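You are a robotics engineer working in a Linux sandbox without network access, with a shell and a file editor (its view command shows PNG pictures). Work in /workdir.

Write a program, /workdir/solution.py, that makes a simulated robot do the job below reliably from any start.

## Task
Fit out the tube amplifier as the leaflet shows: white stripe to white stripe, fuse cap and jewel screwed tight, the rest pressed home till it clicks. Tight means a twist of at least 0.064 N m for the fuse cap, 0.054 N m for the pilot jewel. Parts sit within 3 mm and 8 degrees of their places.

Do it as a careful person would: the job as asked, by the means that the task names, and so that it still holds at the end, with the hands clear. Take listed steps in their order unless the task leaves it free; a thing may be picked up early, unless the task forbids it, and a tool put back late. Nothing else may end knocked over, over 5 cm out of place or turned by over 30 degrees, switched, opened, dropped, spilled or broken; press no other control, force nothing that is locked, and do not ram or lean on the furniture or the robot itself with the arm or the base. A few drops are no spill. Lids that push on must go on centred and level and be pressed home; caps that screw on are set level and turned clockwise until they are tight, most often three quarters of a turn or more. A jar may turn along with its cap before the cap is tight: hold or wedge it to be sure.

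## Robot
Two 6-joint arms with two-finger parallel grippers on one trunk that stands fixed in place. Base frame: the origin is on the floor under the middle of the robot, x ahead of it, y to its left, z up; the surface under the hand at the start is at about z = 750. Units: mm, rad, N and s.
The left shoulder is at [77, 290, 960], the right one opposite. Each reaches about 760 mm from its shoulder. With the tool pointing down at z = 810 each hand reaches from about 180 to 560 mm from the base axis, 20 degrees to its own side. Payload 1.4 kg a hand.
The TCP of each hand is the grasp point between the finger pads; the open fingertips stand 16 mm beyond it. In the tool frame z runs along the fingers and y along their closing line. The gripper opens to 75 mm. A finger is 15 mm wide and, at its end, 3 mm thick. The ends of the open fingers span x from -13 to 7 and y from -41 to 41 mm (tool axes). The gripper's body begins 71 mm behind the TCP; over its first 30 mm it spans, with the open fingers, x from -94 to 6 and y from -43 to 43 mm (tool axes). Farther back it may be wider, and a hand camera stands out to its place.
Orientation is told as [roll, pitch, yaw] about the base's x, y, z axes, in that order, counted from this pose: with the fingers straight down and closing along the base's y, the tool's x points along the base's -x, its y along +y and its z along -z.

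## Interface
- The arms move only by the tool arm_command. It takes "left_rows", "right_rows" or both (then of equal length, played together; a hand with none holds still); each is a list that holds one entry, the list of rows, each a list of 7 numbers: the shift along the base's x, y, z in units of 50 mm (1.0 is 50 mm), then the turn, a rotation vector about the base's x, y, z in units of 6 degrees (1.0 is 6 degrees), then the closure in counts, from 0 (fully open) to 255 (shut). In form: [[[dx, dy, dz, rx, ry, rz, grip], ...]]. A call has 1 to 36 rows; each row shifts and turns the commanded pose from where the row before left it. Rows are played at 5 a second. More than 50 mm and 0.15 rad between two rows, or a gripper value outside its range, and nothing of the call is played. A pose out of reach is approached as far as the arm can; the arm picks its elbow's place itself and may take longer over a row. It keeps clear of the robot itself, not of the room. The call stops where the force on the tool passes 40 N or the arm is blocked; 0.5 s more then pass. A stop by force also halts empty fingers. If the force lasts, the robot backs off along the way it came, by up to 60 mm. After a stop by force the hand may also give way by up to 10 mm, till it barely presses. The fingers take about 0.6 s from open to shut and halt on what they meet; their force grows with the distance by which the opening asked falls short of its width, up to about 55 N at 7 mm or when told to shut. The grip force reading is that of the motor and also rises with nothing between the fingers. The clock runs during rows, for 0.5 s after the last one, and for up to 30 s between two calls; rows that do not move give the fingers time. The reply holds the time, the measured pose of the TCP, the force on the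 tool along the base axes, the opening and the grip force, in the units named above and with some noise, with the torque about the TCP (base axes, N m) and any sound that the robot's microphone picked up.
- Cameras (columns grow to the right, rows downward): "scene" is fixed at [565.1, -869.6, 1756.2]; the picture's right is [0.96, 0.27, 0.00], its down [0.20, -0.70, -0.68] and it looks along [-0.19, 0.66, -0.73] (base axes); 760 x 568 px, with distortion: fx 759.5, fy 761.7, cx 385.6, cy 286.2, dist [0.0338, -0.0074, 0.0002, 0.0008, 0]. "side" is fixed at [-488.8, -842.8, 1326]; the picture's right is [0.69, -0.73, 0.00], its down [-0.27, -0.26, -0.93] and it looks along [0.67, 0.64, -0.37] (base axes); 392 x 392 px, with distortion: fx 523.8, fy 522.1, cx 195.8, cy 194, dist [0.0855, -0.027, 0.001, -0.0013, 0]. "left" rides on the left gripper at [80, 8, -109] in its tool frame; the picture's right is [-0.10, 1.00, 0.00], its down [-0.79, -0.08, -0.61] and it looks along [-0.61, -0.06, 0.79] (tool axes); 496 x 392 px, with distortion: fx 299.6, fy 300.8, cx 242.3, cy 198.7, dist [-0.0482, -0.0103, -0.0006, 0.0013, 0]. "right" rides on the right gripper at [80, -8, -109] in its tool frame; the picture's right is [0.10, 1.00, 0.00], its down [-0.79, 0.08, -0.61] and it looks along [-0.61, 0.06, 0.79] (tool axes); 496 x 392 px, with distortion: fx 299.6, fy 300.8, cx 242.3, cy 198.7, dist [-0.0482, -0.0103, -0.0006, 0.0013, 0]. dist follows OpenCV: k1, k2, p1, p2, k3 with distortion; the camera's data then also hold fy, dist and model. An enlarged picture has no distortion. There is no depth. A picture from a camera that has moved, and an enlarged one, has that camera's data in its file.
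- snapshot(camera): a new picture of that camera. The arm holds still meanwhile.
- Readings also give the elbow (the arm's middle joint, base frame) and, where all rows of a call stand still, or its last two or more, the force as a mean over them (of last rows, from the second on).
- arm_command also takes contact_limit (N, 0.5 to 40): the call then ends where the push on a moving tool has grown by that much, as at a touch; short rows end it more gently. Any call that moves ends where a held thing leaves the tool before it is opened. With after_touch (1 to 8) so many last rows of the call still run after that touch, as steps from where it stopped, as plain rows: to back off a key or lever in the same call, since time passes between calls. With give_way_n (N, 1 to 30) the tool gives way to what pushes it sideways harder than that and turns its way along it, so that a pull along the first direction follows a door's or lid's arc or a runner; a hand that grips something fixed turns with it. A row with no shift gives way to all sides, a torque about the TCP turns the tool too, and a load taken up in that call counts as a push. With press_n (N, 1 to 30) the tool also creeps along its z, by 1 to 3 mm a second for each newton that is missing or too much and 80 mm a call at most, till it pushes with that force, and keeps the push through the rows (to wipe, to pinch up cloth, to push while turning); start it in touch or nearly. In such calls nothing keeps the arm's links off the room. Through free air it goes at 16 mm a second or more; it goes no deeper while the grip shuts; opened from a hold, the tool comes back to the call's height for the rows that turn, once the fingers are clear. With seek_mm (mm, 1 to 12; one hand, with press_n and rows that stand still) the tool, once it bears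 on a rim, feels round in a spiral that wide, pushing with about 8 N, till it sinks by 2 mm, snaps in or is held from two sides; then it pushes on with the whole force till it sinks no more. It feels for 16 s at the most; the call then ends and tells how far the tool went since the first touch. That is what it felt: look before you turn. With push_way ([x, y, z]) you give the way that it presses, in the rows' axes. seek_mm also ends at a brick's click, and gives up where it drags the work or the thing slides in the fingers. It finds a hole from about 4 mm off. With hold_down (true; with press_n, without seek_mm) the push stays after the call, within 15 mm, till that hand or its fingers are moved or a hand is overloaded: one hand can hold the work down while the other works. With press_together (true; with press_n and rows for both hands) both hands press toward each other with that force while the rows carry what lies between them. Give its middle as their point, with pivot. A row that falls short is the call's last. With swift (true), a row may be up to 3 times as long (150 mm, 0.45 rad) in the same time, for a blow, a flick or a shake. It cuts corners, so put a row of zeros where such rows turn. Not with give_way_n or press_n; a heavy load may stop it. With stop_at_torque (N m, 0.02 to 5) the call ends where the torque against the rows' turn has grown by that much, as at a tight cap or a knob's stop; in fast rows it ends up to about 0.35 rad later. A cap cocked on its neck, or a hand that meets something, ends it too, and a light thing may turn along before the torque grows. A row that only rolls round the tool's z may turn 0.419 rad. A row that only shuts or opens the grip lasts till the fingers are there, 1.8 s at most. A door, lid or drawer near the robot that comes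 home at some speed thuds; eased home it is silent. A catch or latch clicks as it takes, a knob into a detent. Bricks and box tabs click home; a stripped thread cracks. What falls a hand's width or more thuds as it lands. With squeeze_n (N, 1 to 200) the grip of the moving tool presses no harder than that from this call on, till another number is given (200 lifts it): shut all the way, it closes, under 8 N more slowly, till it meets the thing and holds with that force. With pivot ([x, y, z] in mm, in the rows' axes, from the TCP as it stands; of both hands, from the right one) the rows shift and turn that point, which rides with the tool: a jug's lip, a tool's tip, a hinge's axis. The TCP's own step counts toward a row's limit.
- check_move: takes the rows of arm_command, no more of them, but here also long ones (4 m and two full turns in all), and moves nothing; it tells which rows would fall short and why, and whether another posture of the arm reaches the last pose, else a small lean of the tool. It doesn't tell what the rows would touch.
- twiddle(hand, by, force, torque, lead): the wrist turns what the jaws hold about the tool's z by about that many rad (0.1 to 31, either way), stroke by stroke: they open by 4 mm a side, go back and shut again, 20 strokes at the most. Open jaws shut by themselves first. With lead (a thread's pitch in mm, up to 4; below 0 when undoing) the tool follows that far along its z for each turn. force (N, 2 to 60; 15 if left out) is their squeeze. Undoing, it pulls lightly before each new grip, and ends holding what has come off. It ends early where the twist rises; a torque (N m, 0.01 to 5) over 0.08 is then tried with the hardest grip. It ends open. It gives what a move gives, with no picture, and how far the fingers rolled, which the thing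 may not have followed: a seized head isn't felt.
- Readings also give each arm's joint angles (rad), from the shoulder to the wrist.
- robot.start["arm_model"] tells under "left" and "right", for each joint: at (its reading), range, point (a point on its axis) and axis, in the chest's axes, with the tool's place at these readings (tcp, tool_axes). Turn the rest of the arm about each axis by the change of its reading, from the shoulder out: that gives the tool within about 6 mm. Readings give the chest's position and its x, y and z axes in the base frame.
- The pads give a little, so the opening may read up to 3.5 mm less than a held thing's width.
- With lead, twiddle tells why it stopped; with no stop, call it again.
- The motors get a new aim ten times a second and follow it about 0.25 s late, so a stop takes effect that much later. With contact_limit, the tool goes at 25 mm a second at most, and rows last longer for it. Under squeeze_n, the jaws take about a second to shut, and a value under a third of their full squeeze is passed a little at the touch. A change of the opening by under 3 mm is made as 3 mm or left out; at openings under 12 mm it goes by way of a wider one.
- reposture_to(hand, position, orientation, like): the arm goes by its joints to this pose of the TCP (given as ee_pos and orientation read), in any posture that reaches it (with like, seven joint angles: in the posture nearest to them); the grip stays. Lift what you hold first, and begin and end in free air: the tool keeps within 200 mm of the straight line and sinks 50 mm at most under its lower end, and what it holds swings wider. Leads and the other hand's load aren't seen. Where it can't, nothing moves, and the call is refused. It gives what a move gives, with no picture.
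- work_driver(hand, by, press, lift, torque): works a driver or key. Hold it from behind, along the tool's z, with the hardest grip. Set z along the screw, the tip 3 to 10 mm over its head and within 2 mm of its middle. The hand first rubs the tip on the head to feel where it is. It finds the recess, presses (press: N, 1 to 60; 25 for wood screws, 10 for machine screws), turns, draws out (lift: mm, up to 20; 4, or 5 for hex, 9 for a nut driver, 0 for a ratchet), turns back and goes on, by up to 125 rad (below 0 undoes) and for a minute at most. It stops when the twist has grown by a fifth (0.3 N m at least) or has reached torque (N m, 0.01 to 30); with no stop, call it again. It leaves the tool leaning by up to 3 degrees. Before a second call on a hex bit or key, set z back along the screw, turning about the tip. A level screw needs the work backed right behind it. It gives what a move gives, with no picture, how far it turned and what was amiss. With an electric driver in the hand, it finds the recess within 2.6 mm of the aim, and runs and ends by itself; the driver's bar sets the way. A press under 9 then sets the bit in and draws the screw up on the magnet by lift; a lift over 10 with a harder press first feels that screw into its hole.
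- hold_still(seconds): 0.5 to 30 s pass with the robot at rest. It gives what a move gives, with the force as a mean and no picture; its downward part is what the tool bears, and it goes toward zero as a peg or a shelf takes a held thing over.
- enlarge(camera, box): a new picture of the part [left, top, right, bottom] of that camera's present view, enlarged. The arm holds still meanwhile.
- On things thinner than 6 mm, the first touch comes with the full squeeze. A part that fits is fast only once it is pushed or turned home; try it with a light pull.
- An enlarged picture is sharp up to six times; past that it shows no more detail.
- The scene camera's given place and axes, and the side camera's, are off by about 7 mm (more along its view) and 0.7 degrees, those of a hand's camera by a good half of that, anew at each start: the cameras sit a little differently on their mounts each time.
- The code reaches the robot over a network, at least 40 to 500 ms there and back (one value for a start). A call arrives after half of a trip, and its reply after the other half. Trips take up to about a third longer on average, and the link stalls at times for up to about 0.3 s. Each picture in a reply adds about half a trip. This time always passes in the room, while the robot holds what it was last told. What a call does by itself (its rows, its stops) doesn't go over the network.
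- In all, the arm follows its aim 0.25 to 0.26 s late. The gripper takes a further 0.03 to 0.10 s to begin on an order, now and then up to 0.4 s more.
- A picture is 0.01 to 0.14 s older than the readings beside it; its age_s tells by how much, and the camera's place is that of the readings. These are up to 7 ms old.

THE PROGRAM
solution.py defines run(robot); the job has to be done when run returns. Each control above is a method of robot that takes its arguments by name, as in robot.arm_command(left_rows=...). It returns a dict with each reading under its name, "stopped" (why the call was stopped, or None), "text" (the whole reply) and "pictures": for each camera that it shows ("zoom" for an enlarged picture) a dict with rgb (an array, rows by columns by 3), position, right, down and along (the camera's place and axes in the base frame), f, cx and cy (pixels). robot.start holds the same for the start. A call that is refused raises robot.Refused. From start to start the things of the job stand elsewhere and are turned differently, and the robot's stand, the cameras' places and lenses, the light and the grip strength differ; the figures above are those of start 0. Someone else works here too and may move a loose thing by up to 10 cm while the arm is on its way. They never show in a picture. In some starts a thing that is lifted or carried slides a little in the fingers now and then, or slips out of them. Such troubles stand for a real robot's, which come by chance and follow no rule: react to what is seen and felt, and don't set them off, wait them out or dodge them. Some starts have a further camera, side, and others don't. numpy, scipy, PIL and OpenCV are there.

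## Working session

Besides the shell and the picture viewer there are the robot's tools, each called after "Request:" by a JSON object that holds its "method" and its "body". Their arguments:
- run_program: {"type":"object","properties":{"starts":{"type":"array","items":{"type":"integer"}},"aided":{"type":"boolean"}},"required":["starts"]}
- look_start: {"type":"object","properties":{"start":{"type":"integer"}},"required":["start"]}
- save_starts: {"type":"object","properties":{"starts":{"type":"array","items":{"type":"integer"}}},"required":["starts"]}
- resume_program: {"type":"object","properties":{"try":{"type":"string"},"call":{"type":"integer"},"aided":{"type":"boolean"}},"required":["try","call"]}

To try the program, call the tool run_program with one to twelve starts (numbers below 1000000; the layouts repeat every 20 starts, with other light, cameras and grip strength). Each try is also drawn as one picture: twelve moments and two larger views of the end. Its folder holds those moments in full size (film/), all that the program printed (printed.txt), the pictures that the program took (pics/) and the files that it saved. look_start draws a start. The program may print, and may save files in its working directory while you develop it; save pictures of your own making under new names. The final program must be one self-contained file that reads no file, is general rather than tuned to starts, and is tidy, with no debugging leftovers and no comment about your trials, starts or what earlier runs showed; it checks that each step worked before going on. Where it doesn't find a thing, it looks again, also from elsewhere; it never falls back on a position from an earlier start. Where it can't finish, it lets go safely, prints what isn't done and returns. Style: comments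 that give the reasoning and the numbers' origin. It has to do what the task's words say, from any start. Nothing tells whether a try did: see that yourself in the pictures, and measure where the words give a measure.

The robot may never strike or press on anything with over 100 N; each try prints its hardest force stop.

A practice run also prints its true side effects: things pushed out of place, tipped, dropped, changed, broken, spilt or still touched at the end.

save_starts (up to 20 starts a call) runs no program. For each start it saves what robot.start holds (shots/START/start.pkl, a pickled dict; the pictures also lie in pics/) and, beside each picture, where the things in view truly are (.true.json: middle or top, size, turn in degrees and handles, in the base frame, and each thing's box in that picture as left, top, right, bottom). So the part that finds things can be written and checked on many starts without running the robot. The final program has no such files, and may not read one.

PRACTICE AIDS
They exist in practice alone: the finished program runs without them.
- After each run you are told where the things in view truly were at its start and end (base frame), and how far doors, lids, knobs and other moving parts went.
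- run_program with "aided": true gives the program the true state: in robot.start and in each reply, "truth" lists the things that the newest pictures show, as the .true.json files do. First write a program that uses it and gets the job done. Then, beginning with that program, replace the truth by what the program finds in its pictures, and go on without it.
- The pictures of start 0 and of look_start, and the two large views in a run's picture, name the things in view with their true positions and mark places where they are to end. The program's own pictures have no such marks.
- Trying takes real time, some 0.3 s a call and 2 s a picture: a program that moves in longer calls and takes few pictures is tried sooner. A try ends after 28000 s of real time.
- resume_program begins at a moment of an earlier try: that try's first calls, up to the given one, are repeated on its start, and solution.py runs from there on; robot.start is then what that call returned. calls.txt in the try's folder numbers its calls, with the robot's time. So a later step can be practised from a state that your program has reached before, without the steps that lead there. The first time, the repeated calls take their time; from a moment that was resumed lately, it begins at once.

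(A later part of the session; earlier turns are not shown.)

View /workdir/tmp/scenes0.png

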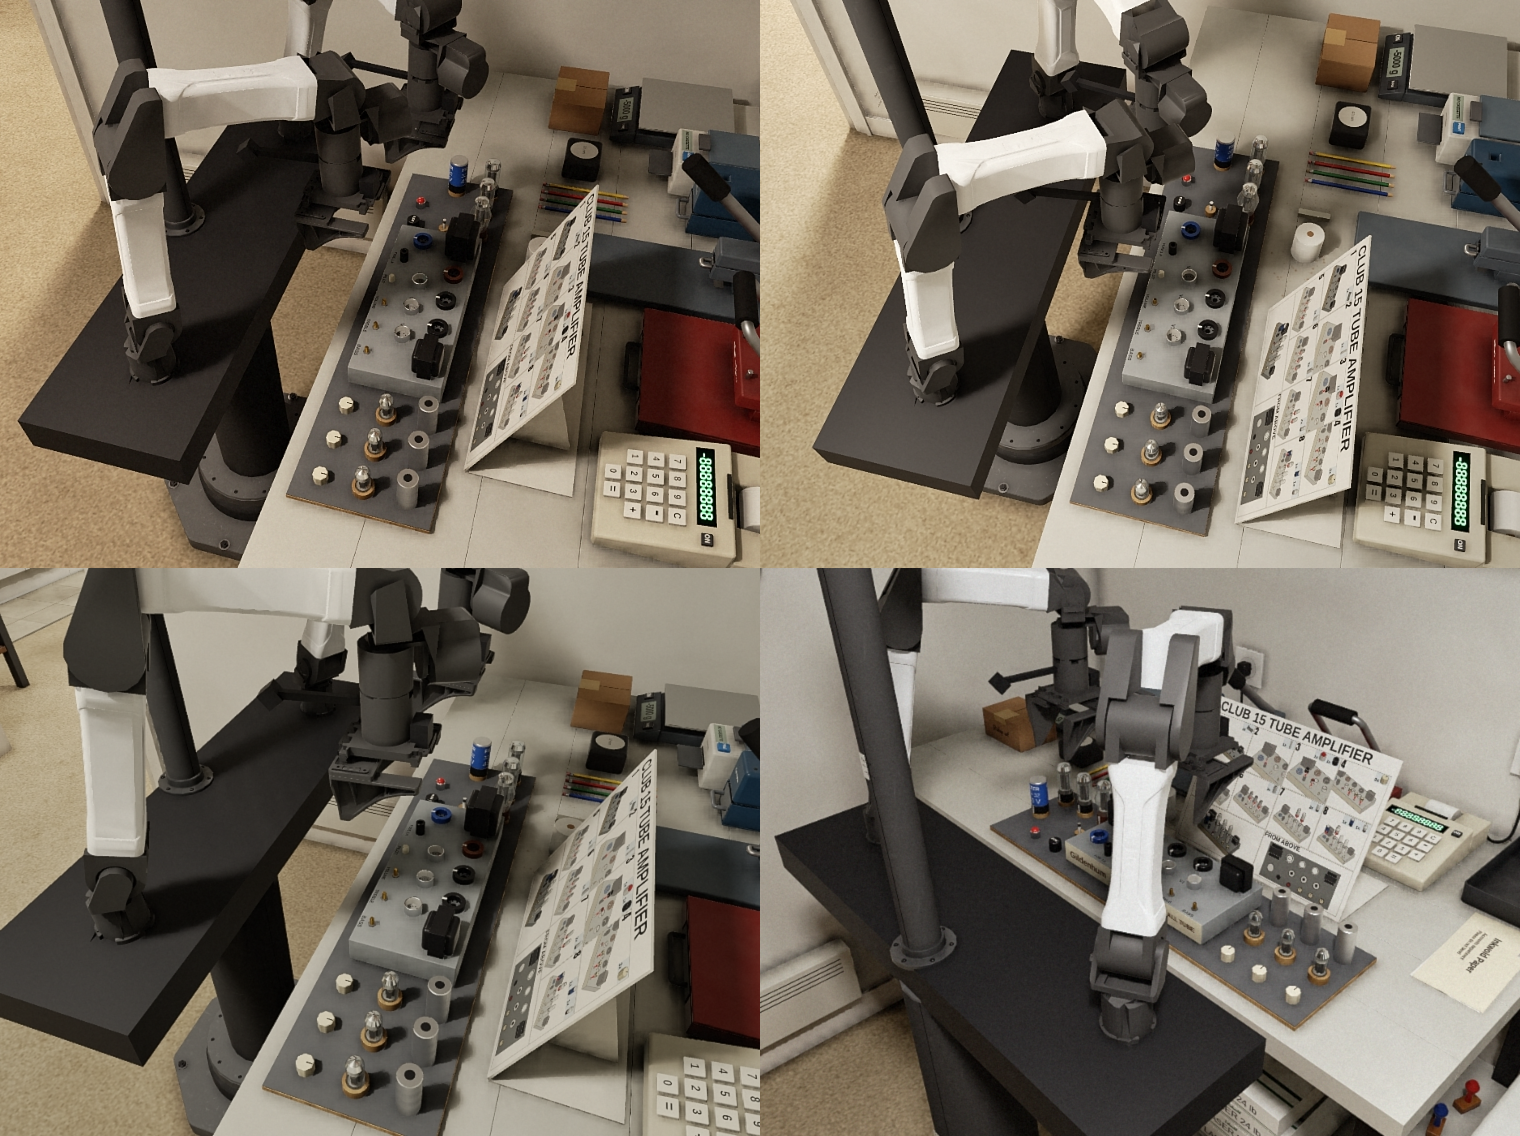

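View /workdir/tmp/scenes8.png

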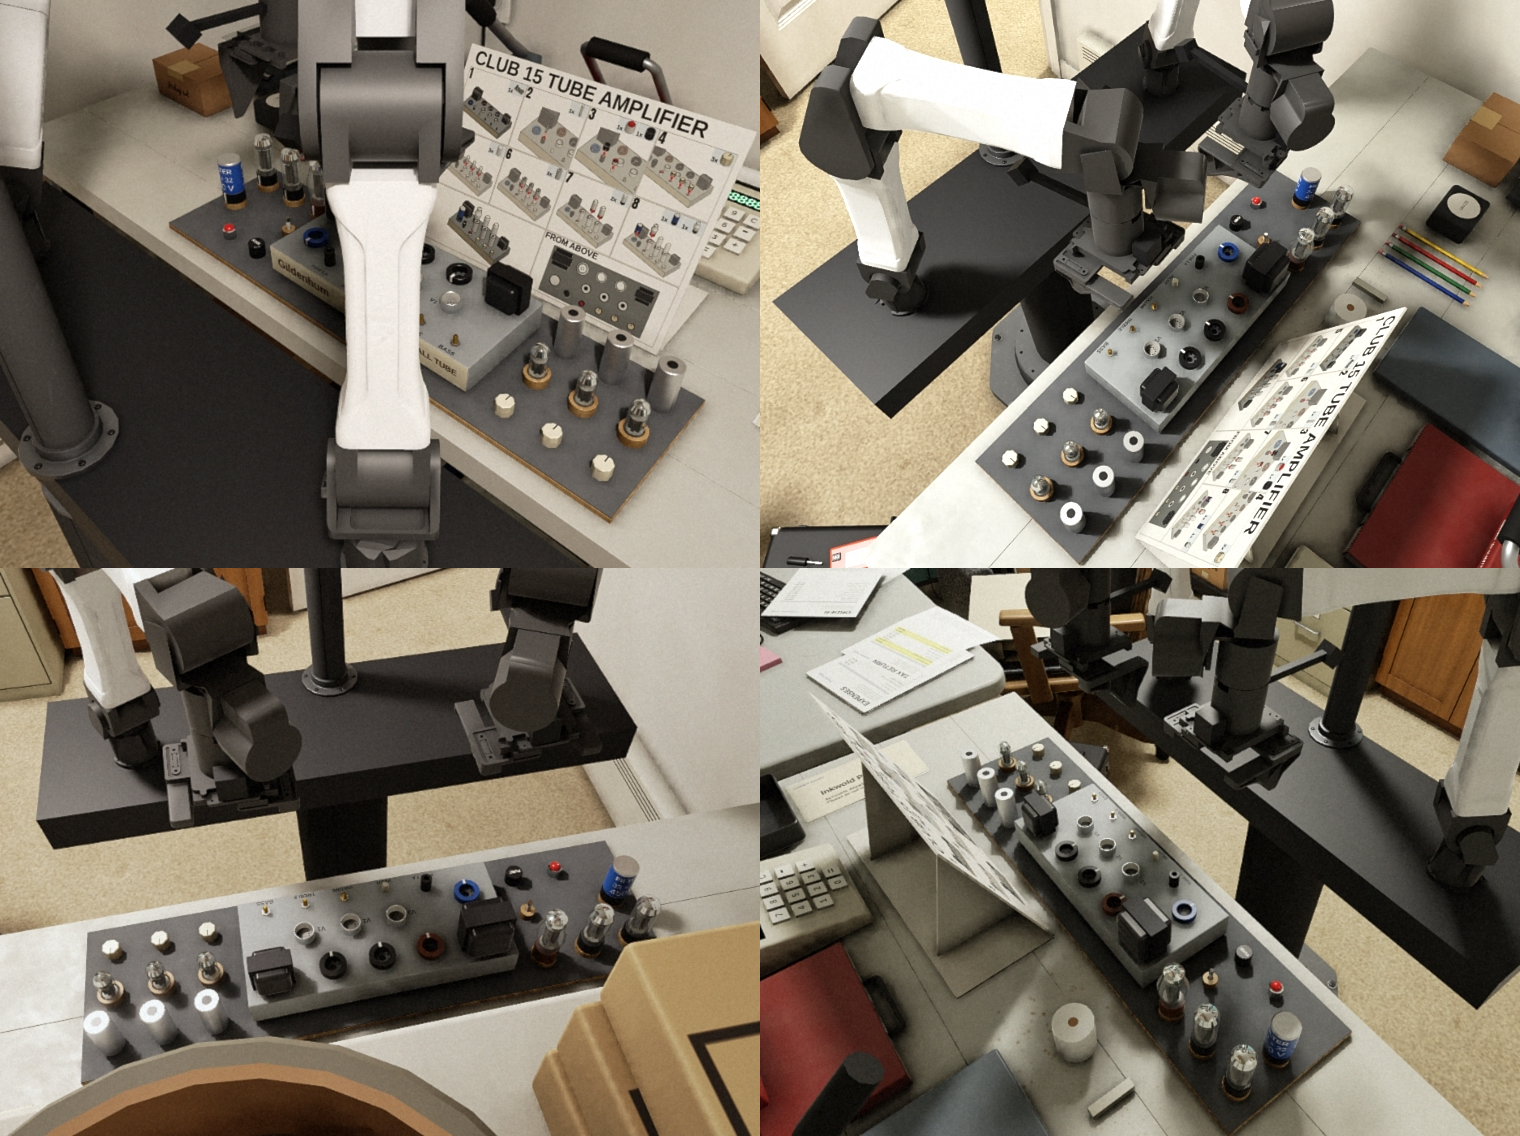

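Request:
{"method": "look_start", "body": {"start": 11}}

```text
time_s: 0.0
left_ee_pos: [256.8, 92.0, 1002.7]
left_orientation: [-0.005, 0.002, -0.005]
left_force: [0.4, 1.1, 0.5]
left_wrist_torque: [0.0, -0.01, 0.0]
left_opening: 75.0
left_gripper_force: 0.1
left_joint angles: [0.71, 0.176, 0.0, 1.543, 1.421, 1.566, 0.707]
left_elbow: [110.0, 257.2, 1220.1]
right_ee_pos: [292.3, -158.6, 1002.0]
right_orientation: [-0.002, 0.008, 0.0]
right_force: [0.8, 0.5, 0.1]
right_wrist_torque: [0.01, -0.01, -0.03]
right_opening: 75.0
right_gripper_force: 0.0
right_joint angles: [0.471, 0.155, 0.0, 1.573, 1.422, 1.567, 0.471]
right_elbow: [114.0, -272.1, 1221.0]
chest position: [0.0, 0.2, 960.2]
chest axes: [[1.0, -0.0004, 0.0], [0.0004, 1.0, 0.0], [0.0, 0.0, 1.0]]
pictures: runs/002_start11/pics/000_scene.png, runs/002_start11/pics/000_right.png, runs/002_start11/pics/000_left.png, runs/002_start11/pics/000_side.png
```

```bash
cd /workdir; cat > solution.py <<'EOF'
import numpy as np
def run(robot):
    for box in ([450,30,760,360],[455,55,605,175],[590,90,750,220],[430,140,580,280],[540,170,720,300],[520,220,680,345],
                [470,290,720,500],[150,120,350,280],[400,230,560,400]):
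        r=robot.enlarge(camera="scene",box=box)
        print({k:(v if k!='rgb' else v.shape) for k,v in r['pictures']['zoom'].items()})
    print(r['text'])
    print(robot.start.get('truth'))
EOF
```

```text
(no output)
```

Request:
{"method": "run_program", "body": {"starts": [8], "aided": true}}

```text
start 8: the program ran to its end; ended at 1 s after 9 calls; force stops 0; side effects: none; picture: runs/003_start8/film.png
truly, at the start (base frame, mm): mains fuse middle [388.0, 195.0, 776.0], turned -90.0 degrees; fuse cap middle [328.0, 195.0, 770.0], turned -90.0 degrees; pilot jewel middle [328.0, 257.0, 770.0], turned -90.0 degrees; amplifier knob middle [328.0, -235.0, 768.0], turned -90.0 degrees; amplifier knob middle [328.0, -297.0, 768.0], turned -90.0 degrees; amplifier knob middle [328.0, -359.0, 768.0], turned -90.0 degrees; preamp tube middle [392.0, -235.0, 788.0], turned -90.0 degrees; preamp tube middle [392.0, -297.0, 788.0], turned -90.0 degrees; preamp tube middle [392.0, -359.0, 788.0], turned -90.0 degrees; tube shield middle [456.0, -235.0, 791.0], turned -90.0 degrees; tube shield middle [456.0, -297.0, 791.0], turned -90.0 degrees; tube shield middle [456.0, -359.0, 791.0], turned -90.0 degrees; rectifier tube middle [454.0, 195.0, 810.0], turned -90.0 degrees; power tube middle [454.0, 257.0, 806.0], turned -90.0 degrees; power tube middle [454.0, 319.0, 806.0], turned -90.0 degrees; filter can middle [388.0, 319.0, 800.0], turned -90.0 degrees
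truly, at the end (base frame, mm): mains fuse middle [388.0, 195.0, 776.0], turned -90.0 degrees; fuse cap middle [328.0, 195.0, 770.0], turned -90.0 degrees; pilot jewel middle [328.0, 257.0, 770.0], turned -90.0 degrees; amplifier knob middle [328.0, -235.0, 768.0], turned -90.0 degrees; amplifier knob middle [328.0, -297.0, 768.0], turned -90.0 degrees; amplifier knob middle [328.0, -359.0, 768.0], turned -90.0 degrees; preamp tube middle [392.0, -235.0, 788.0], turned -90.0 degrees; preamp tube middle [392.0, -297.0, 788.0], turned -90.0 degrees; preamp tube middle [392.0, -359.0, 788.0], turned -90.0 degrees; tube shield middle [456.0, -235.0, 791.0], turned -90.0 degrees; tube shield middle [456.0, -297.0, 791.0], turned -90.0 degrees; tube shield middle [456.0, -359.0, 791.0], turned -90.0 degrees; rectifier tube middle [454.0, 195.0, 810.0], turned -90.0 degrees; power tube middle [454.0, 257.0, 806.0], turned -90.0 degrees; power tube middle [454.0, 319.0, 806.0], turned -90.0 degrees; filter can middle [388.0, 319.0, 800.0], turned -90.0 degrees
0.7341,  0.    ]), 'down': array([-0.4757, -0.44  , -0.7617]), 'along': array([ 0.5592,  0.5172, -0.6479]), 'f': 2548.0, 'cx': 63.8, 'cy': 187.9, 'age_s': 0.031, 'rgb': (568, 760, 3)}
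3.35 times; it has an f, cx and cy of its own
[{'name': 'mains fuse', 'centre': [388.0, 195.0, 776.0], 'size': [6.0, 6.0, 32.0], 'yaw': -90.0, 'tilt': 0, 'foot_top_z': [760.0, 792.0]}, {'name': 'fuse cap', 'centre': [328.0, 195.0, 770.0], 'size': [24.0, 24.0, 21.0], 'yaw': -90.0, 'tilt': 0, 'foot_top_z': [760.0, 781.0]}, {'name': 'pilot jewel', 'centre': [328.0, 257.0, 770.0], 'size': [19.0, 19.0, 20.0], 'yaw': -90.0, 'tilt': 0, 'foot_top_z': [760.0, 780.0]}, {'name': 'amplifier knob', 'centre': [328.0, -235.0, 768.0], 'size': [22.0, 22.0, 17.0], 'yaw': -90.0, 'tilt': 0, 'foot_top_z': [760.0, 777.0]}, {'name': 'amplifier knob', 'centre': [328.0, -297.0, 768.0], 'size': [22.0, 22.0, 17.0], 'yaw': -90.0, 'tilt': 0, 'foot_top_z': [760.0, 777.0]}, {'name': 'amplifier knob', 'centre': [328.0, -359.0, 768.0], 'size': [22.0, 22.0, 17.0], 'yaw': -90.0, 'tilt': 0, 'foot_top_z': [760.0, 777.0]}, {'name': 'preamp tube', 'centre': [392.0, -235.0, 788.0], 'size': [22.0, 22.0, 57.0], 'yaw': -90.0, 'tilt': 0, 'foot_top_z': [760.0, 817.0]}, {'name': 'preamp tube', 'centre': [392.0, -297.0, 788.0], 'size': [22.0, 22.0, 57.0], 'yaw': -90.0, 'tilt': 0, 'foot_top_z': [760.0, 817.0]}, {'name': 'preamp tube', 'centre': [392.0, -359.0, 788.0], 'size': [22.0, 22.0, 57.0], 'yaw': -90.0, 'tilt': 0, 'foot_top_z': [760.0, 817.0]}, {'name': 'tube shield', 'centre': [456.0, -235.0, 791.0], 'size': [29.0, 29.0, 63.0], 'yaw': -90.0, 'tilt': 0, 'foot_top_z': [760.0, 823.0]}, {'name': 'tube shield', 'centre': [456.0, -297.0, 791.0], 'size': [29.0, 29.0, 63.0], 'yaw': -90.0, 'tilt': 0, 'foot_top_z': [760.0, 823.0]}, {'name': 'tube shield', 'centre': [456.0, -359.0, 791.0], 'size': [29.0, 29.0, 63.0], 'yaw': -90.0, 'tilt': 0, 'foot_top_z': [760.0, 823.0]}, {'name': 'rectifier tube', 'centre': [454.0, 195.0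, 810.0], 'size': [40.0, 40.0, 100.0], 'yaw': -90.0, 'tilt': 0, 'foot_top_z': [760.0, 860.0]}, {'name': 'power tube', 'centre': [454.0, 257.0, 806.0], 'size': [32.0, 32.0, 92.0], 'yaw': -90.0, 'tilt': 0, 'foot_top_z': [760.0, 852.0]}, {'name': 'power tube', 'centre': [454.0, 319.0, 806.0], 'size': [32.0, 32.0, 92.0], 'yaw': -90.0, 'tilt': 0, 'foot_top_z': [760.0, 852.0]}, {'name': 'filter can', 'centre': [388.0, 319.0, 800.0], 'size': [35.0, 35.0, 80.0], 'yaw': -90.0, 'tilt': 0, 'foot_top_z': [760.0, 840.0]}]
```

```bash
cd /workdir; ls -R runs/003_start8; cat runs/003_start8/calls.txt
```

```text
runs/003_start8:
calls.txt
film
film.png
pics
printed.txt
solution.py

runs/003_start8/film:
00_0s.png
01_0s.png
02_0s.png
03_0s.png
04_0s.png
05_0s.png
06_1s.png
07_1s.png
08_1s.png
09_1s.png
10_1s.png
11_1s.png

runs/003_start8/pics:
000_left.json
000_left.png
000_right.json
000_right.png
000_scene.json
000_scene.png
000_side.json
000_side.png
001_zoom.json
001_zoom.png
002_zoom.json
002_zoom.png
003_zoom.json
003_zoom.png
004_zoom.json
004_zoom.png
005_zoom.json
005_zoom.png
006_zoom.json
006_zoom.png
007_zoom.json
007_zoom.png
008_zoom.json
008_zoom.png
009_zoom.json
009_zoom.png
1 0.1 s enlarge
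2 0.2 s enlarge
3 0.4 s enlarge
4 0.5 s enlarge
5 0.7 s enlarge
6 0.8 s enlarge
7 1.0 s enlarge
8 1.1 s enlarge
9 1.3 s enlarge
```

View /workdir/runs/003_start8/pics/001_zoom.png

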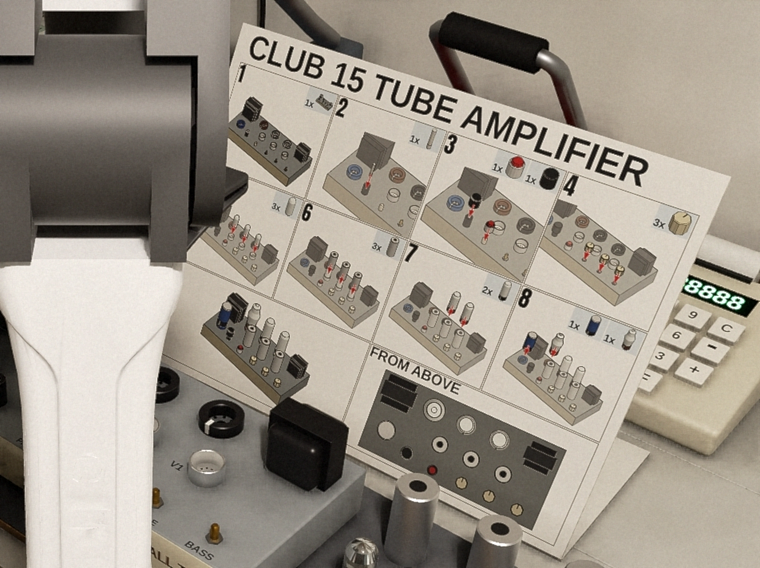

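```bash
cd /workdir; python3 -c "
import cv2,numpy as np
ims=[cv2.imread(f'runs/003_start8/pics/00{i}_zoom.png') for i in range(2,10)]
print([i.shape for i in ims])
cv2.imwrite('tmp/a.png',np.vstack([np.hstack(ims[0:2]),np.hstack(ims[2:4])]))
cv2.imwrite('tmp/b.png',np.vstack([np.hstack(ims[4:6]),np.hstack(ims[6:8])]))
"
```

```text
[(568, 760, 3), (568, 760, 3), (568, 760, 3), (568, 760, 3), (568, 760, 3), (568, 760, 3), (568, 760, 3), (568, 760, 3)]
```

View /workdir/tmp/a.png

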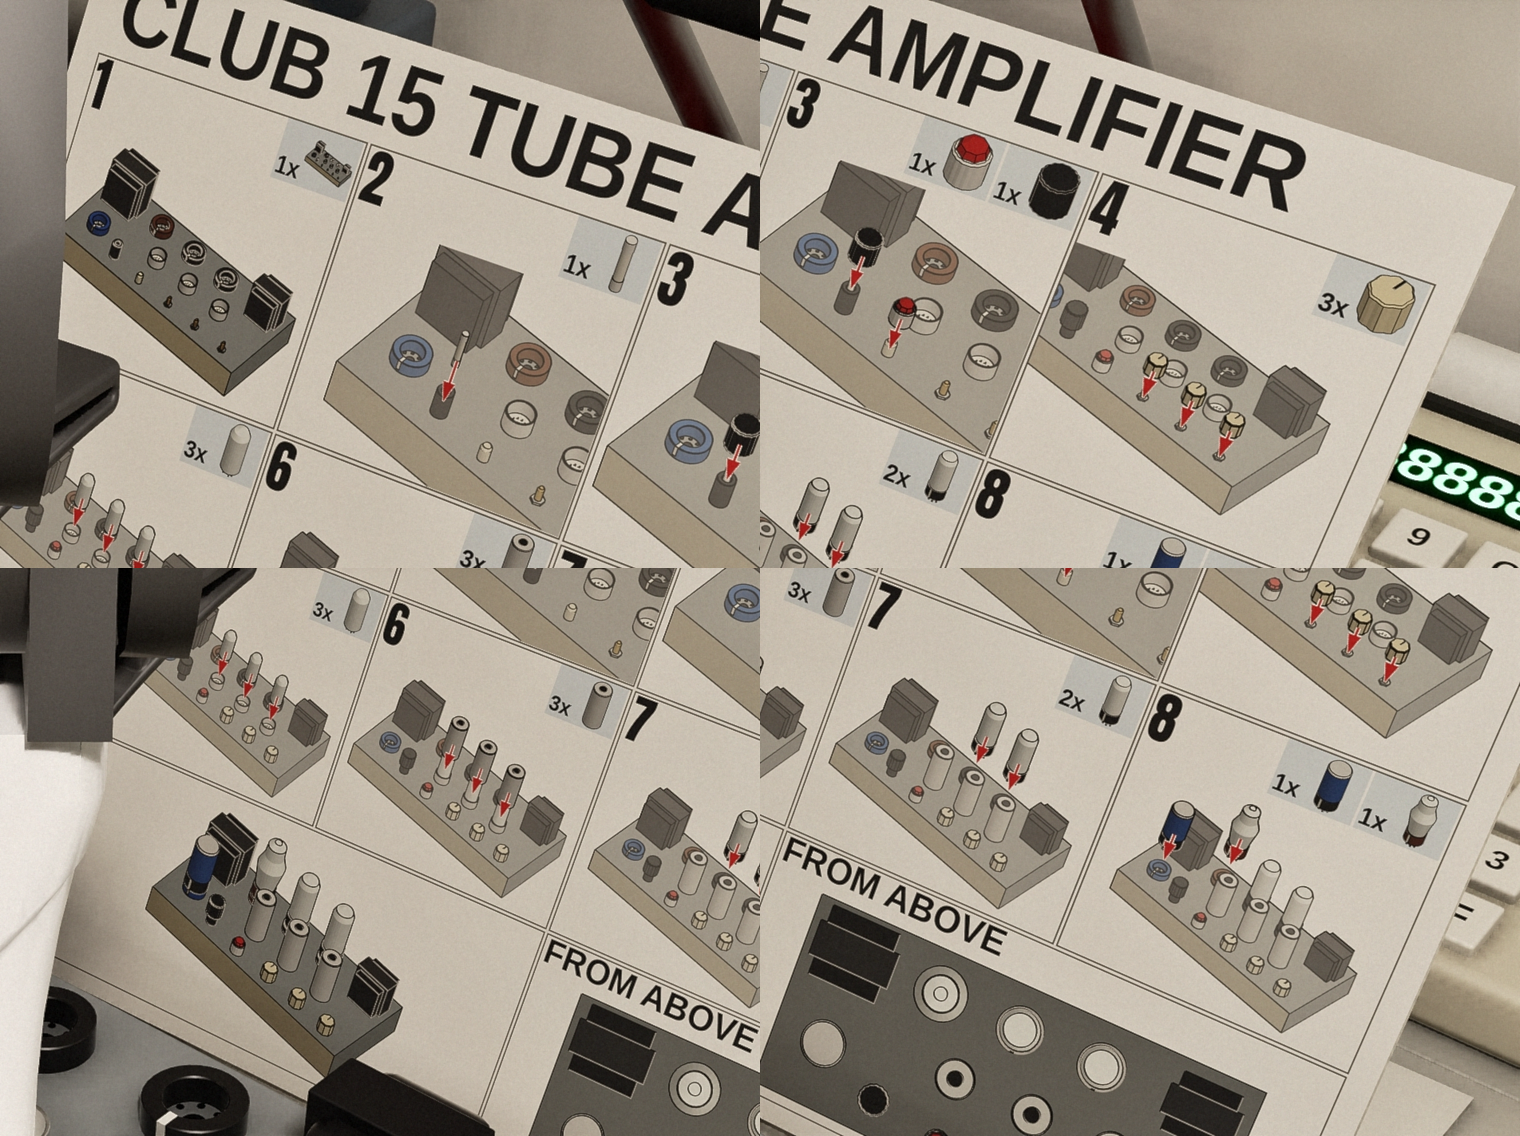

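View /workdir/tmp/b.png

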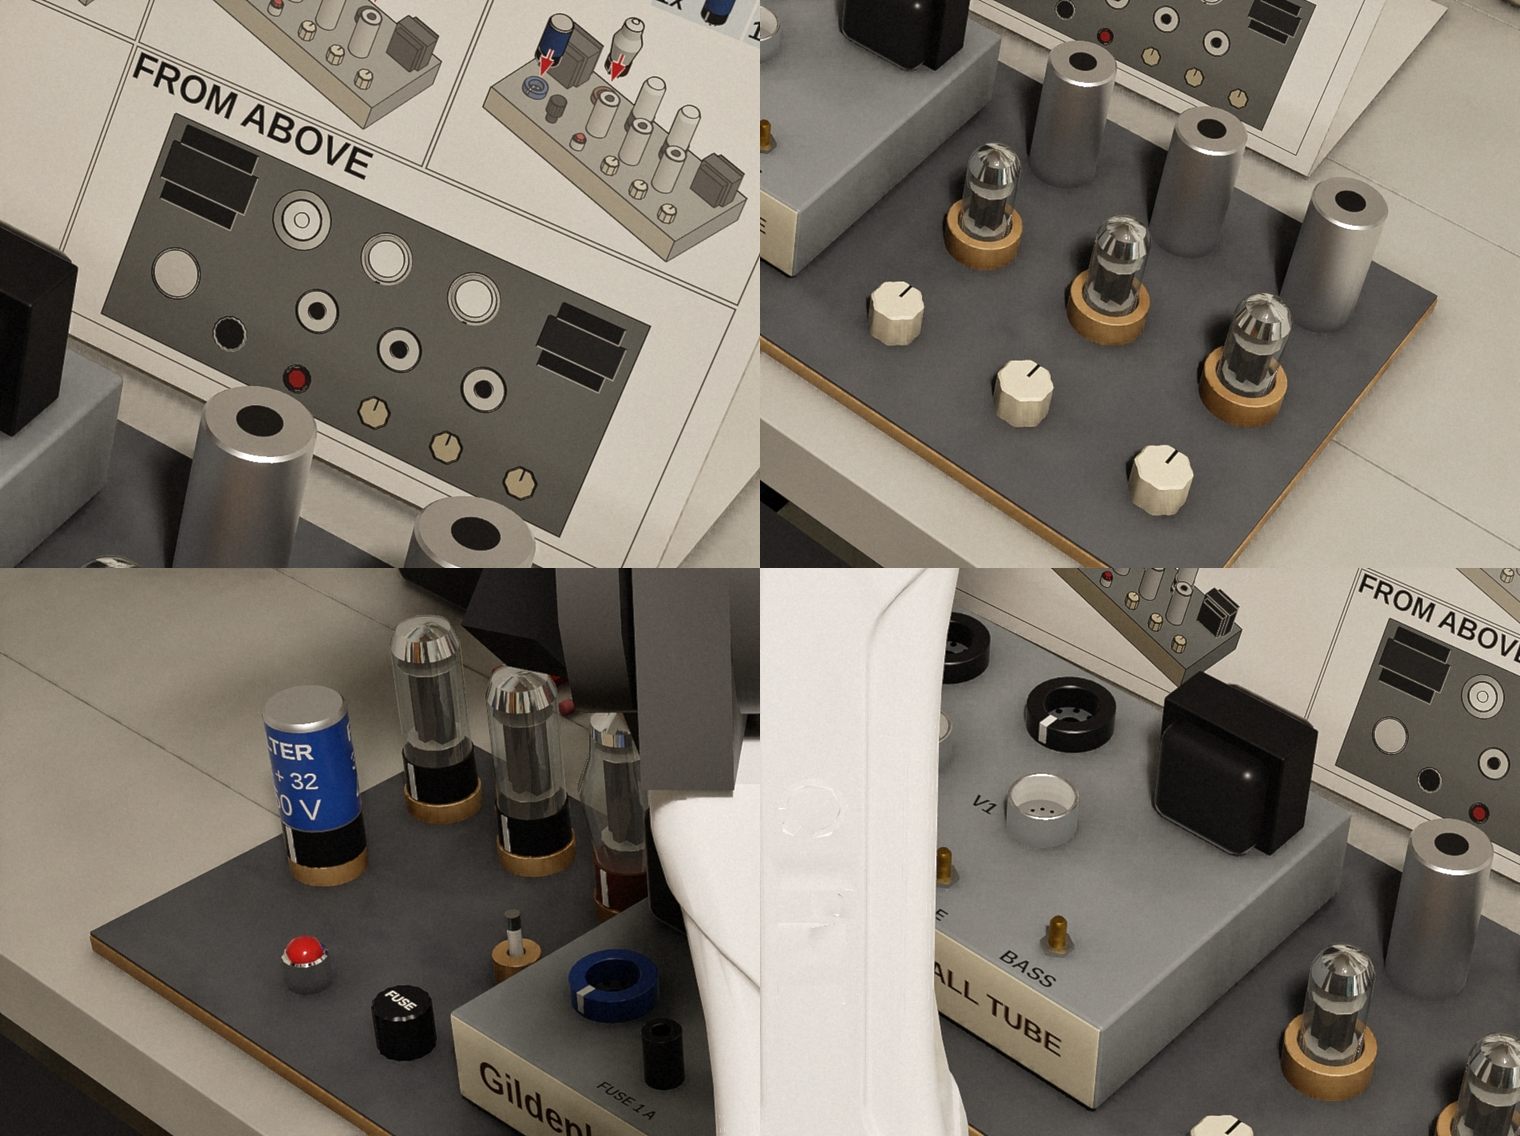

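View /workdir/runs/003_start8/film.png

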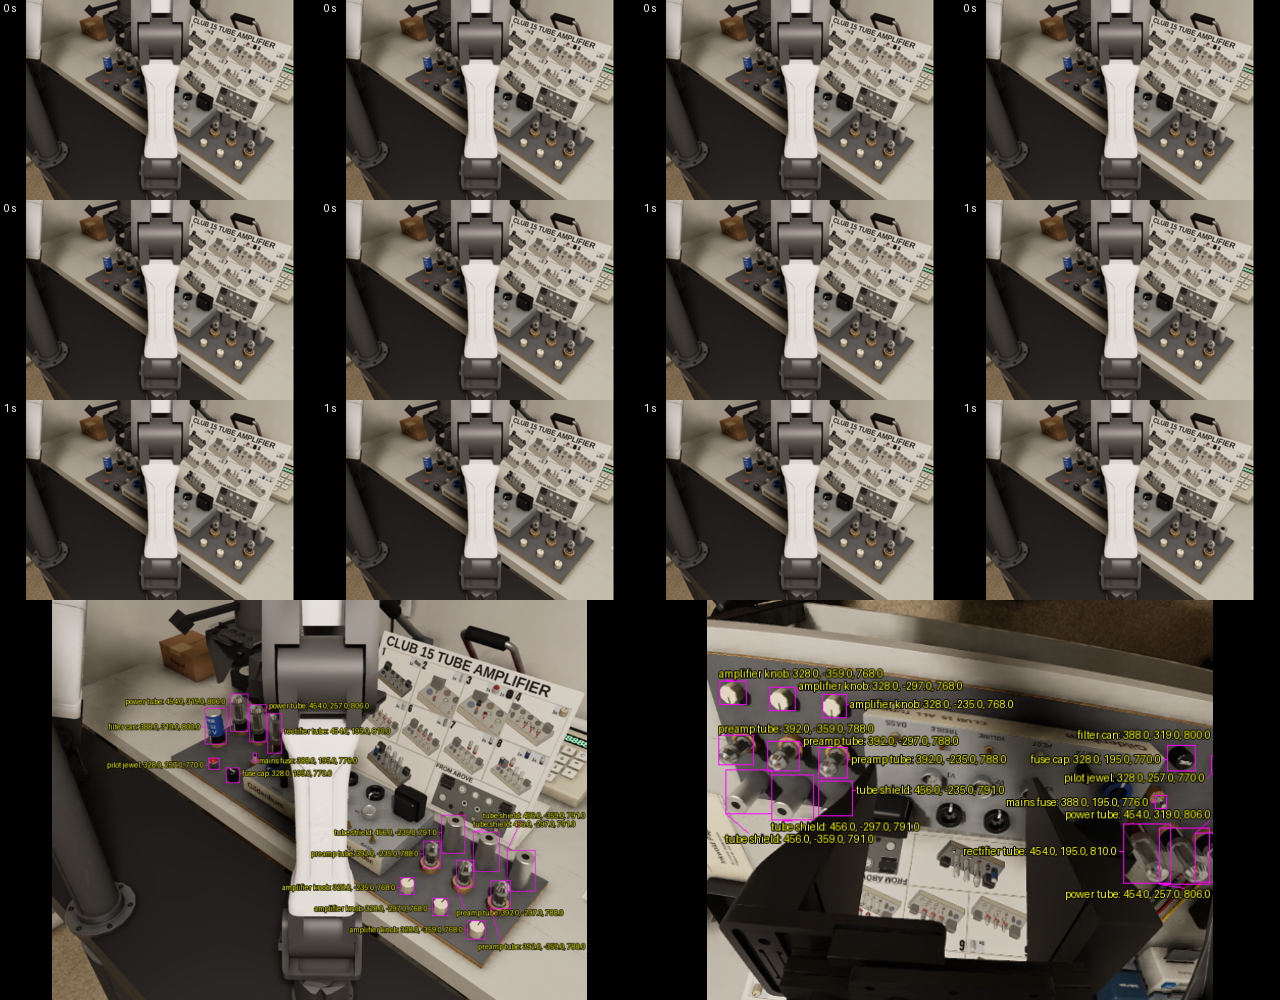

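```bash
cd /workdir; python3 -c "
import cv2,numpy as np
ims=[cv2.resize(cv2.imread(f'shots/{s}/pics/000_{c}.png'),None,fx=1.5,fy=1.5,interpolation=cv2.INTER_CUBIC) for s in (0,10) for c in ('right','left')]
cv2.imwrite('tmp/a.png',np.vstack([np.hstack(ims[0:2]),np.hstack(ims[2:4])]))
"; cat shots/0/pics/000_left.true.json | head -c 600
```

```text
{"time_s": 0.0, "things": [{"name": "mains fuse", "centre": [388.0, 195.0, 776.0], "size": [6.0, 6.0, 32.0], "yaw": -90.0, "tilt": 0, "foot_top_z": [760.0, 792.0], "box": [295, 128, 303, 141]}, {"name": "fuse cap", "centre": [328.0, 195.0, 770.0], "size": [24.0, 24.0, 21.0], "yaw": -90.0, "tilt": 0, "foot_top_z": [760.0, 781.0], "box": [284, 67, 308, 94]}, {"name": "pilot jewel", "centre": [328.0, 257.0, 770.0], "size": [19.0, 19.0, 20.0], "yaw": -90.0, "tilt": 0, "foot_top_z": [760.0, 780.0], "box": [340, 63, 361, 84]}, {"name": "amplifier knob", "centre": [328.0, -235.0, 768.0], "size": [22.
```

View /workdir/tmp/a.png

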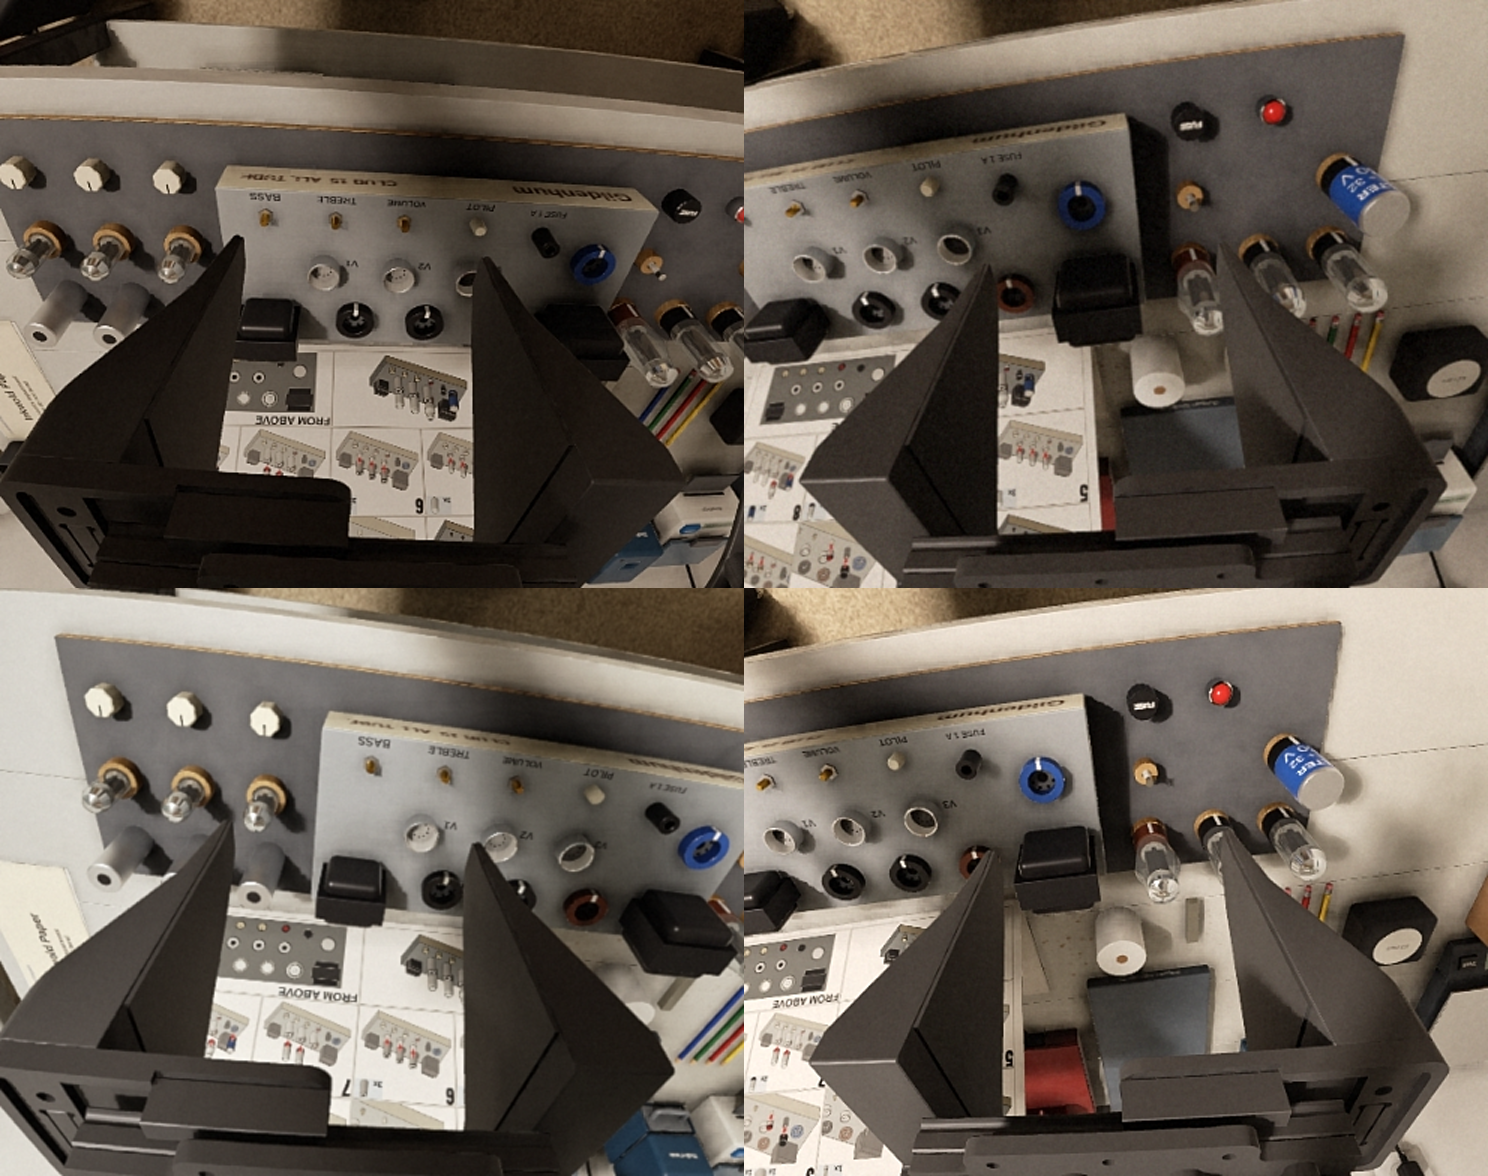

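```bash
cd /workdir; cat > devlib.py <<'EOF'
import numpy as np, pickle, time
from scipy.spatial.transform import Rotation as Rot
LOG=[]
def rpy2R(o): return Rot.from_euler('xyz',o).as_matrix()
class Dev:
    def __init__(s,robot):
        s.robot=robot; s.r=robot.start; s.grip={'left':0,'right':0}; s.log=[]
    def pose(s,h): return np.array(s.r[h+'_ee_pos']), rpy2R(s.r[h+'_orientation'])
    def call(s,name,**kw):
        r=getattr(s.robot,name)(**kw)
        if 'left_ee_pos' in r: s.r=r
        s.log.append((name,kw,r)); return r
    def rows(s,h,d,w=(0,0,0),speed=40,n=None,tail=0):
        d=np.array(d,float);w=np.array(w,float)
        n=n or max(1,int(np.ceil(max(np.linalg.norm(d)/speed,np.linalg.norm(w)/0.12))))
        return [[*(d/50/n),*(w/np.radians(6)/n),s.grip[h]]]*n+[[0,0,0,0,0,0,s.grip[h]]]*tail
    def shift(s,h,d,w=(0,0,0),speed=40,n=None,tail=0,**kw):
        rows=[[float(x) for x in r] for r in s.rows(h,d,w,speed,n,tail)]
        return s.call('arm_command',**{h+'_rows':[rows]},**kw)
    def goto(s,h,p,o=(0,0,0),it=1,verbose=True,**kw):
        for i in range(it):
            p0,R0=s.pose(h)
            w=Rot.from_matrix(rpy2R(o)@R0.T).as_rotvec()
            r=s.shift(h,np.array(p)-p0,w,**kw)
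            if verbose: s.show(h,f'goto{i} err {np.round(np.array(r[h+"_ee_pos"])-p,1)}')
        return r
    def show(s,h,tag=''):
        r=s.r
        print(tag,'t',r['time_s'],r[h+'_ee_pos'],r[h+'_orientation'],'F',r[h+'_force'],'T',r[h+'_wrist_torque'],'op',r[h+'_opening'],r[h+'_gripper_force'],r['stopped'] or '')
    def save(s,name='log.pkl'): pickle.dump(s.log,open(name,'wb'))
EOF
cat > exp.py <<'EOF'
def run(robot):
    import os
    print(os.getcwd())
    d=Dev(robot)
    t=time.time()
    r=d.goto('left',[330,330,1000]); print(r['text']); print(r.keys(), list(r['pictures']), time.time()-t)
    for p in ([400,-100,930],[420,-20,930],[400,-297,930],[380,-60,880]):
        d.goto('right',p,it=3)
        t=time.time()
        r=d.call('snapshot',camera='right'); print(time.time()-t)
    print(r['text']); print(r.keys())
    r=d.call('enlarge',camera='right',box=[165,60,330,190]); print(r['text']); print({k:(v if k!='rgb' else v.shape) for k,v in r['pictures']['zoom'].items()})
    for k in range(8):
        d.shift('right',[0.5,0,0]); d.show('right','+x .5')
    for k in range(8):
        d.shift('right',[-1,0,0]); d.show('right','-x 1')
    for k in range(8):
        d.shift('right',[0,1,0]); d.show('right','+y 1')
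    for k in range(8):
        d.shift('right',[0,-1,0]); d.show('right','-y 1')
    for k in range(8):
        d.shift('right',[0,0,1]); d.show('right','+z 1')
    for k in range(8):
        d.shift('right',[0,0,0],[0,0.01,0]); d.show('right','+pitch .01')
    d.save()
EOF
cat devlib.py exp.py > solution.py
```

```text
(no output)
```

Request:
{"method": "run_program", "body": {"starts": [10]}}

```text
start 10: the program ran to its end; ended at 78 s after 66 calls; force stops 0; side effects: none; picture: runs/004_start10/film.png
truly, at the start (base frame, mm): mains fuse middle [388.0, 195.0, 776.0], turned -90.0 degrees; fuse cap middle [328.0, 195.0, 770.0], turned -90.0 degrees; pilot jewel middle [328.0, 257.0, 770.0], turned -90.0 degrees; amplifier knob middle [328.0, -235.0, 768.0], turned -90.0 degrees; amplifier knob middle [328.0, -297.0, 768.0], turned -90.0 degrees; amplifier knob middle [328.0, -359.0, 768.0], turned -90.0 degrees; preamp tube middle [392.0, -235.0, 788.0], turned -90.0 degrees; preamp tube middle [392.0, -297.0, 788.0], turned -90.0 degrees; preamp tube middle [392.0, -359.0, 788.0], turned -90.0 degrees; tube shield middle [456.0, -235.0, 791.0], turned -90.0 degrees; tube shield middle [456.0, -297.0, 791.0], turned -90.0 degrees; tube shield middle [456.0, -359.0, 791.0], turned -90.0 degrees; rectifier tube middle [454.0, 195.0, 810.0], turned -90.0 degrees; power tube middle [454.0, 257.0, 806.0], turned -90.0 degrees; power tube middle [454.0, 319.0, 806.0], turned -90.0 degrees; filter can middle [388.0, 319.0, 800.0], turned -90.0 degrees
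truly, at the end (base frame, mm): mains fuse middle [388.0, 195.0, 776.0], turned -90.0 degrees; fuse cap middle [328.0, 195.0, 770.0], turned -90.0 degrees; pilot jewel middle [328.0, 257.0, 770.0], turned -90.0 degrees; amplifier knob middle [328.0, -235.0, 768.0], turned -90.0 degrees; amplifier knob middle [328.0, -297.0, 768.0], turned -90.0 degrees; amplifier knob middle [328.0, -359.0, 768.0], turned -90.0 degrees; preamp tube middle [392.0, -235.0, 788.0], turned -90.0 degrees; preamp tube middle [392.0, -297.0, 788.0], turned -90.0 degrees; preamp tube middle [392.0, -359.0, 788.0], turned -90.0 degrees; tube shield middle [456.0, -235.0, 791.0], turned -90.0 degrees; tube shield middle [456.0, -297.0, 791.0], turned -90.0 degrees; tube shield middle [456.0, -359.0, 791.0], turned -90.0 degrees; rectifier tube middle [454.0, 195.0, 810.0], turned -90.0 degrees; power tube middle [454.0, 257.0, 806.0], turned -90.0 degrees; power tube middle [454.0, 319.0, 806.0], turned -90.0 degrees; filter can middle [388.0, 319.0, 800.0], turned -90.0 degrees
02, -0.03] op 74.9 0.1 
-y 1 t 53.6 [375.9, -51.5, 879.3] [-0.005, 0.005, 0.0] F [1.3, 0.1, 0.8] T [-0.01, 0.01, 0.02] op 74.9 0.1 
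-y 1 t 54.7 [375.8, -52.8, 878.2] [-0.007, 0.009, 0.0] F [1.0, 0.5, 0.8] T [0.03, 0.03, -0.01] op 74.9 0.0 
-y 1 t 55.9 [376.3, -53.3, 878.4] [-0.007, 0.007, 0.0] F [4.3, 2.5, 1.1] T [-0.03, 0.04, -0.02] op 74.9 0.0 
-y 1 t 57.0 [374.7, -54.2, 877.0] [-0.009, 0.01, 0.0] F [1.7, 0.7, 0.2] T [0.0, 0.02, 0.01] op 74.9 0.1 
-y 1 t 58.1 [374.7, -54.2, 877.0] [-0.009, 0.012, 0.0] F [1.9, 1.8, 0.9] T [0.0, 0.03, -0.04] op 74.9 0.1 
-y 1 t 59.3 [374.4, -55.6, 877.0] [-0.011, 0.012, 0.002] F [2.6, 3.2, 0.4] T [0.01, 0.05, -0.03] op 74.9 0.1 
+z 1 t 60.5 [374.2, -55.9, 876.7] [-0.011, 0.012, 0.0] F [0.9, 0.5, -0.9] T [0.02, 0.0, -0.01] op 74.9 0.0 
+z 1 t 61.6 [374.2, -56.0, 876.7] [-0.011, 0.012, 0.0] F [1.3, 1.4, -0.4] T [0.01, -0.01, -0.02] op 74.9 0.0 
+z 1 t 62.7 [374.1, -56.2, 877.4] [-0.011, 0.012, 0.0] F [-0.3, 0.0, -0.9] T [-0.01, 0.02, -0.01] op 74.9 0.1 
+z 1 t 63.9 [374.0, -56.0, 878.6] [-0.01, 0.014, 0.0] F [-0.5, -0.2, -1.4] T [0.03, 0.0, 0.0] op 74.9 0.0 
+z 1 t 65.0 [374.0, -56.6, 879.4] [-0.01, 0.012, 0.002] F [0.3, 0.1, -0.7] T [0.05, -0.03, -0.03] op 74.9 0.1 
+z 1 t 66.2 [373.8, -56.9, 880.7] [-0.011, 0.014, 0.002] F [-0.2, -0.7, -1.3] T [0.05, -0.03, -0.04] op 74.9 0.0 
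+z 1 t 67.4 [373.9, -56.9, 880.7] [-0.011, 0.014, 0.002] F [-0.3, 0.6, -0.9] T [0.06, -0.02, -0.03] op 74.9 0.0 
+z 1 t 68.6 [374.4, -56.7, 882.7] [-0.011, 0.012, 0.002] F [0.4, 1.1, 0.0] T [0.05, -0.03, 0.01] op 74.9 0.0 
+pitch .01 t 69.7 [375.1, -57.1, 885.5] [-0.01, 0.014, 0.002] F [-2.2, -0.8, -0.9] T [0.03, -0.01, -0.03] op 74.9 0.1 
+pitch .01 t 70.9 [374.9, -56.1, 887.9] [-0.007, 0.016, 0.004] F [1.5, 0.4, 0.5] T [-0.03, -0.01, 0.01] op 74.9 0.1 
+pitch .01 t 72.0 [375.2, -57.3, 887.6] [-0.004, 0.026, 0.002] F [-2.8, -1.4, 0.3] T [0.03, -0.04, -0.02] op 74.9 0.1 
+pitch .01 t 73.2 [375.5, -57.0, 887.5] [-0.007, 0.037, 0.0] F [-2.7, -0.6, -0.2] T [-0.02, -0.04, -0.01] op 74.9 0.1 
+pitch .01 t 74.4 [375.8, -56.4, 887.3] [-0.004, 0.047, 0.0] F [-3.2, -2.3, 0.0] T [0.01, -0.02, -0.04] op 74.9 0.1 
+pitch .01 t 75.5 [376.6, -55.6, 888.2] [-0.007, 0.056, 0.0] F [4.5, 2.5, 0.2] T [-0.02, -0.02, -0.04] op 74.9 0.0 
+pitch .01 t 76.7 [376.4, -56.3, 888.2] [-0.004, 0.064, 0.0] F [3.9, 3.0, -0.2] T [-0.04, -0.01, -0.02] op 74.9 0.0 
+pitch .01 t 77.8 [376.0, -56.7, 887.7] [-0.011, 0.079, -0.002] F [-4.0, -2.1, -1.3] T [0.04, -0.02, -0.04] op 74.9 0.1
```

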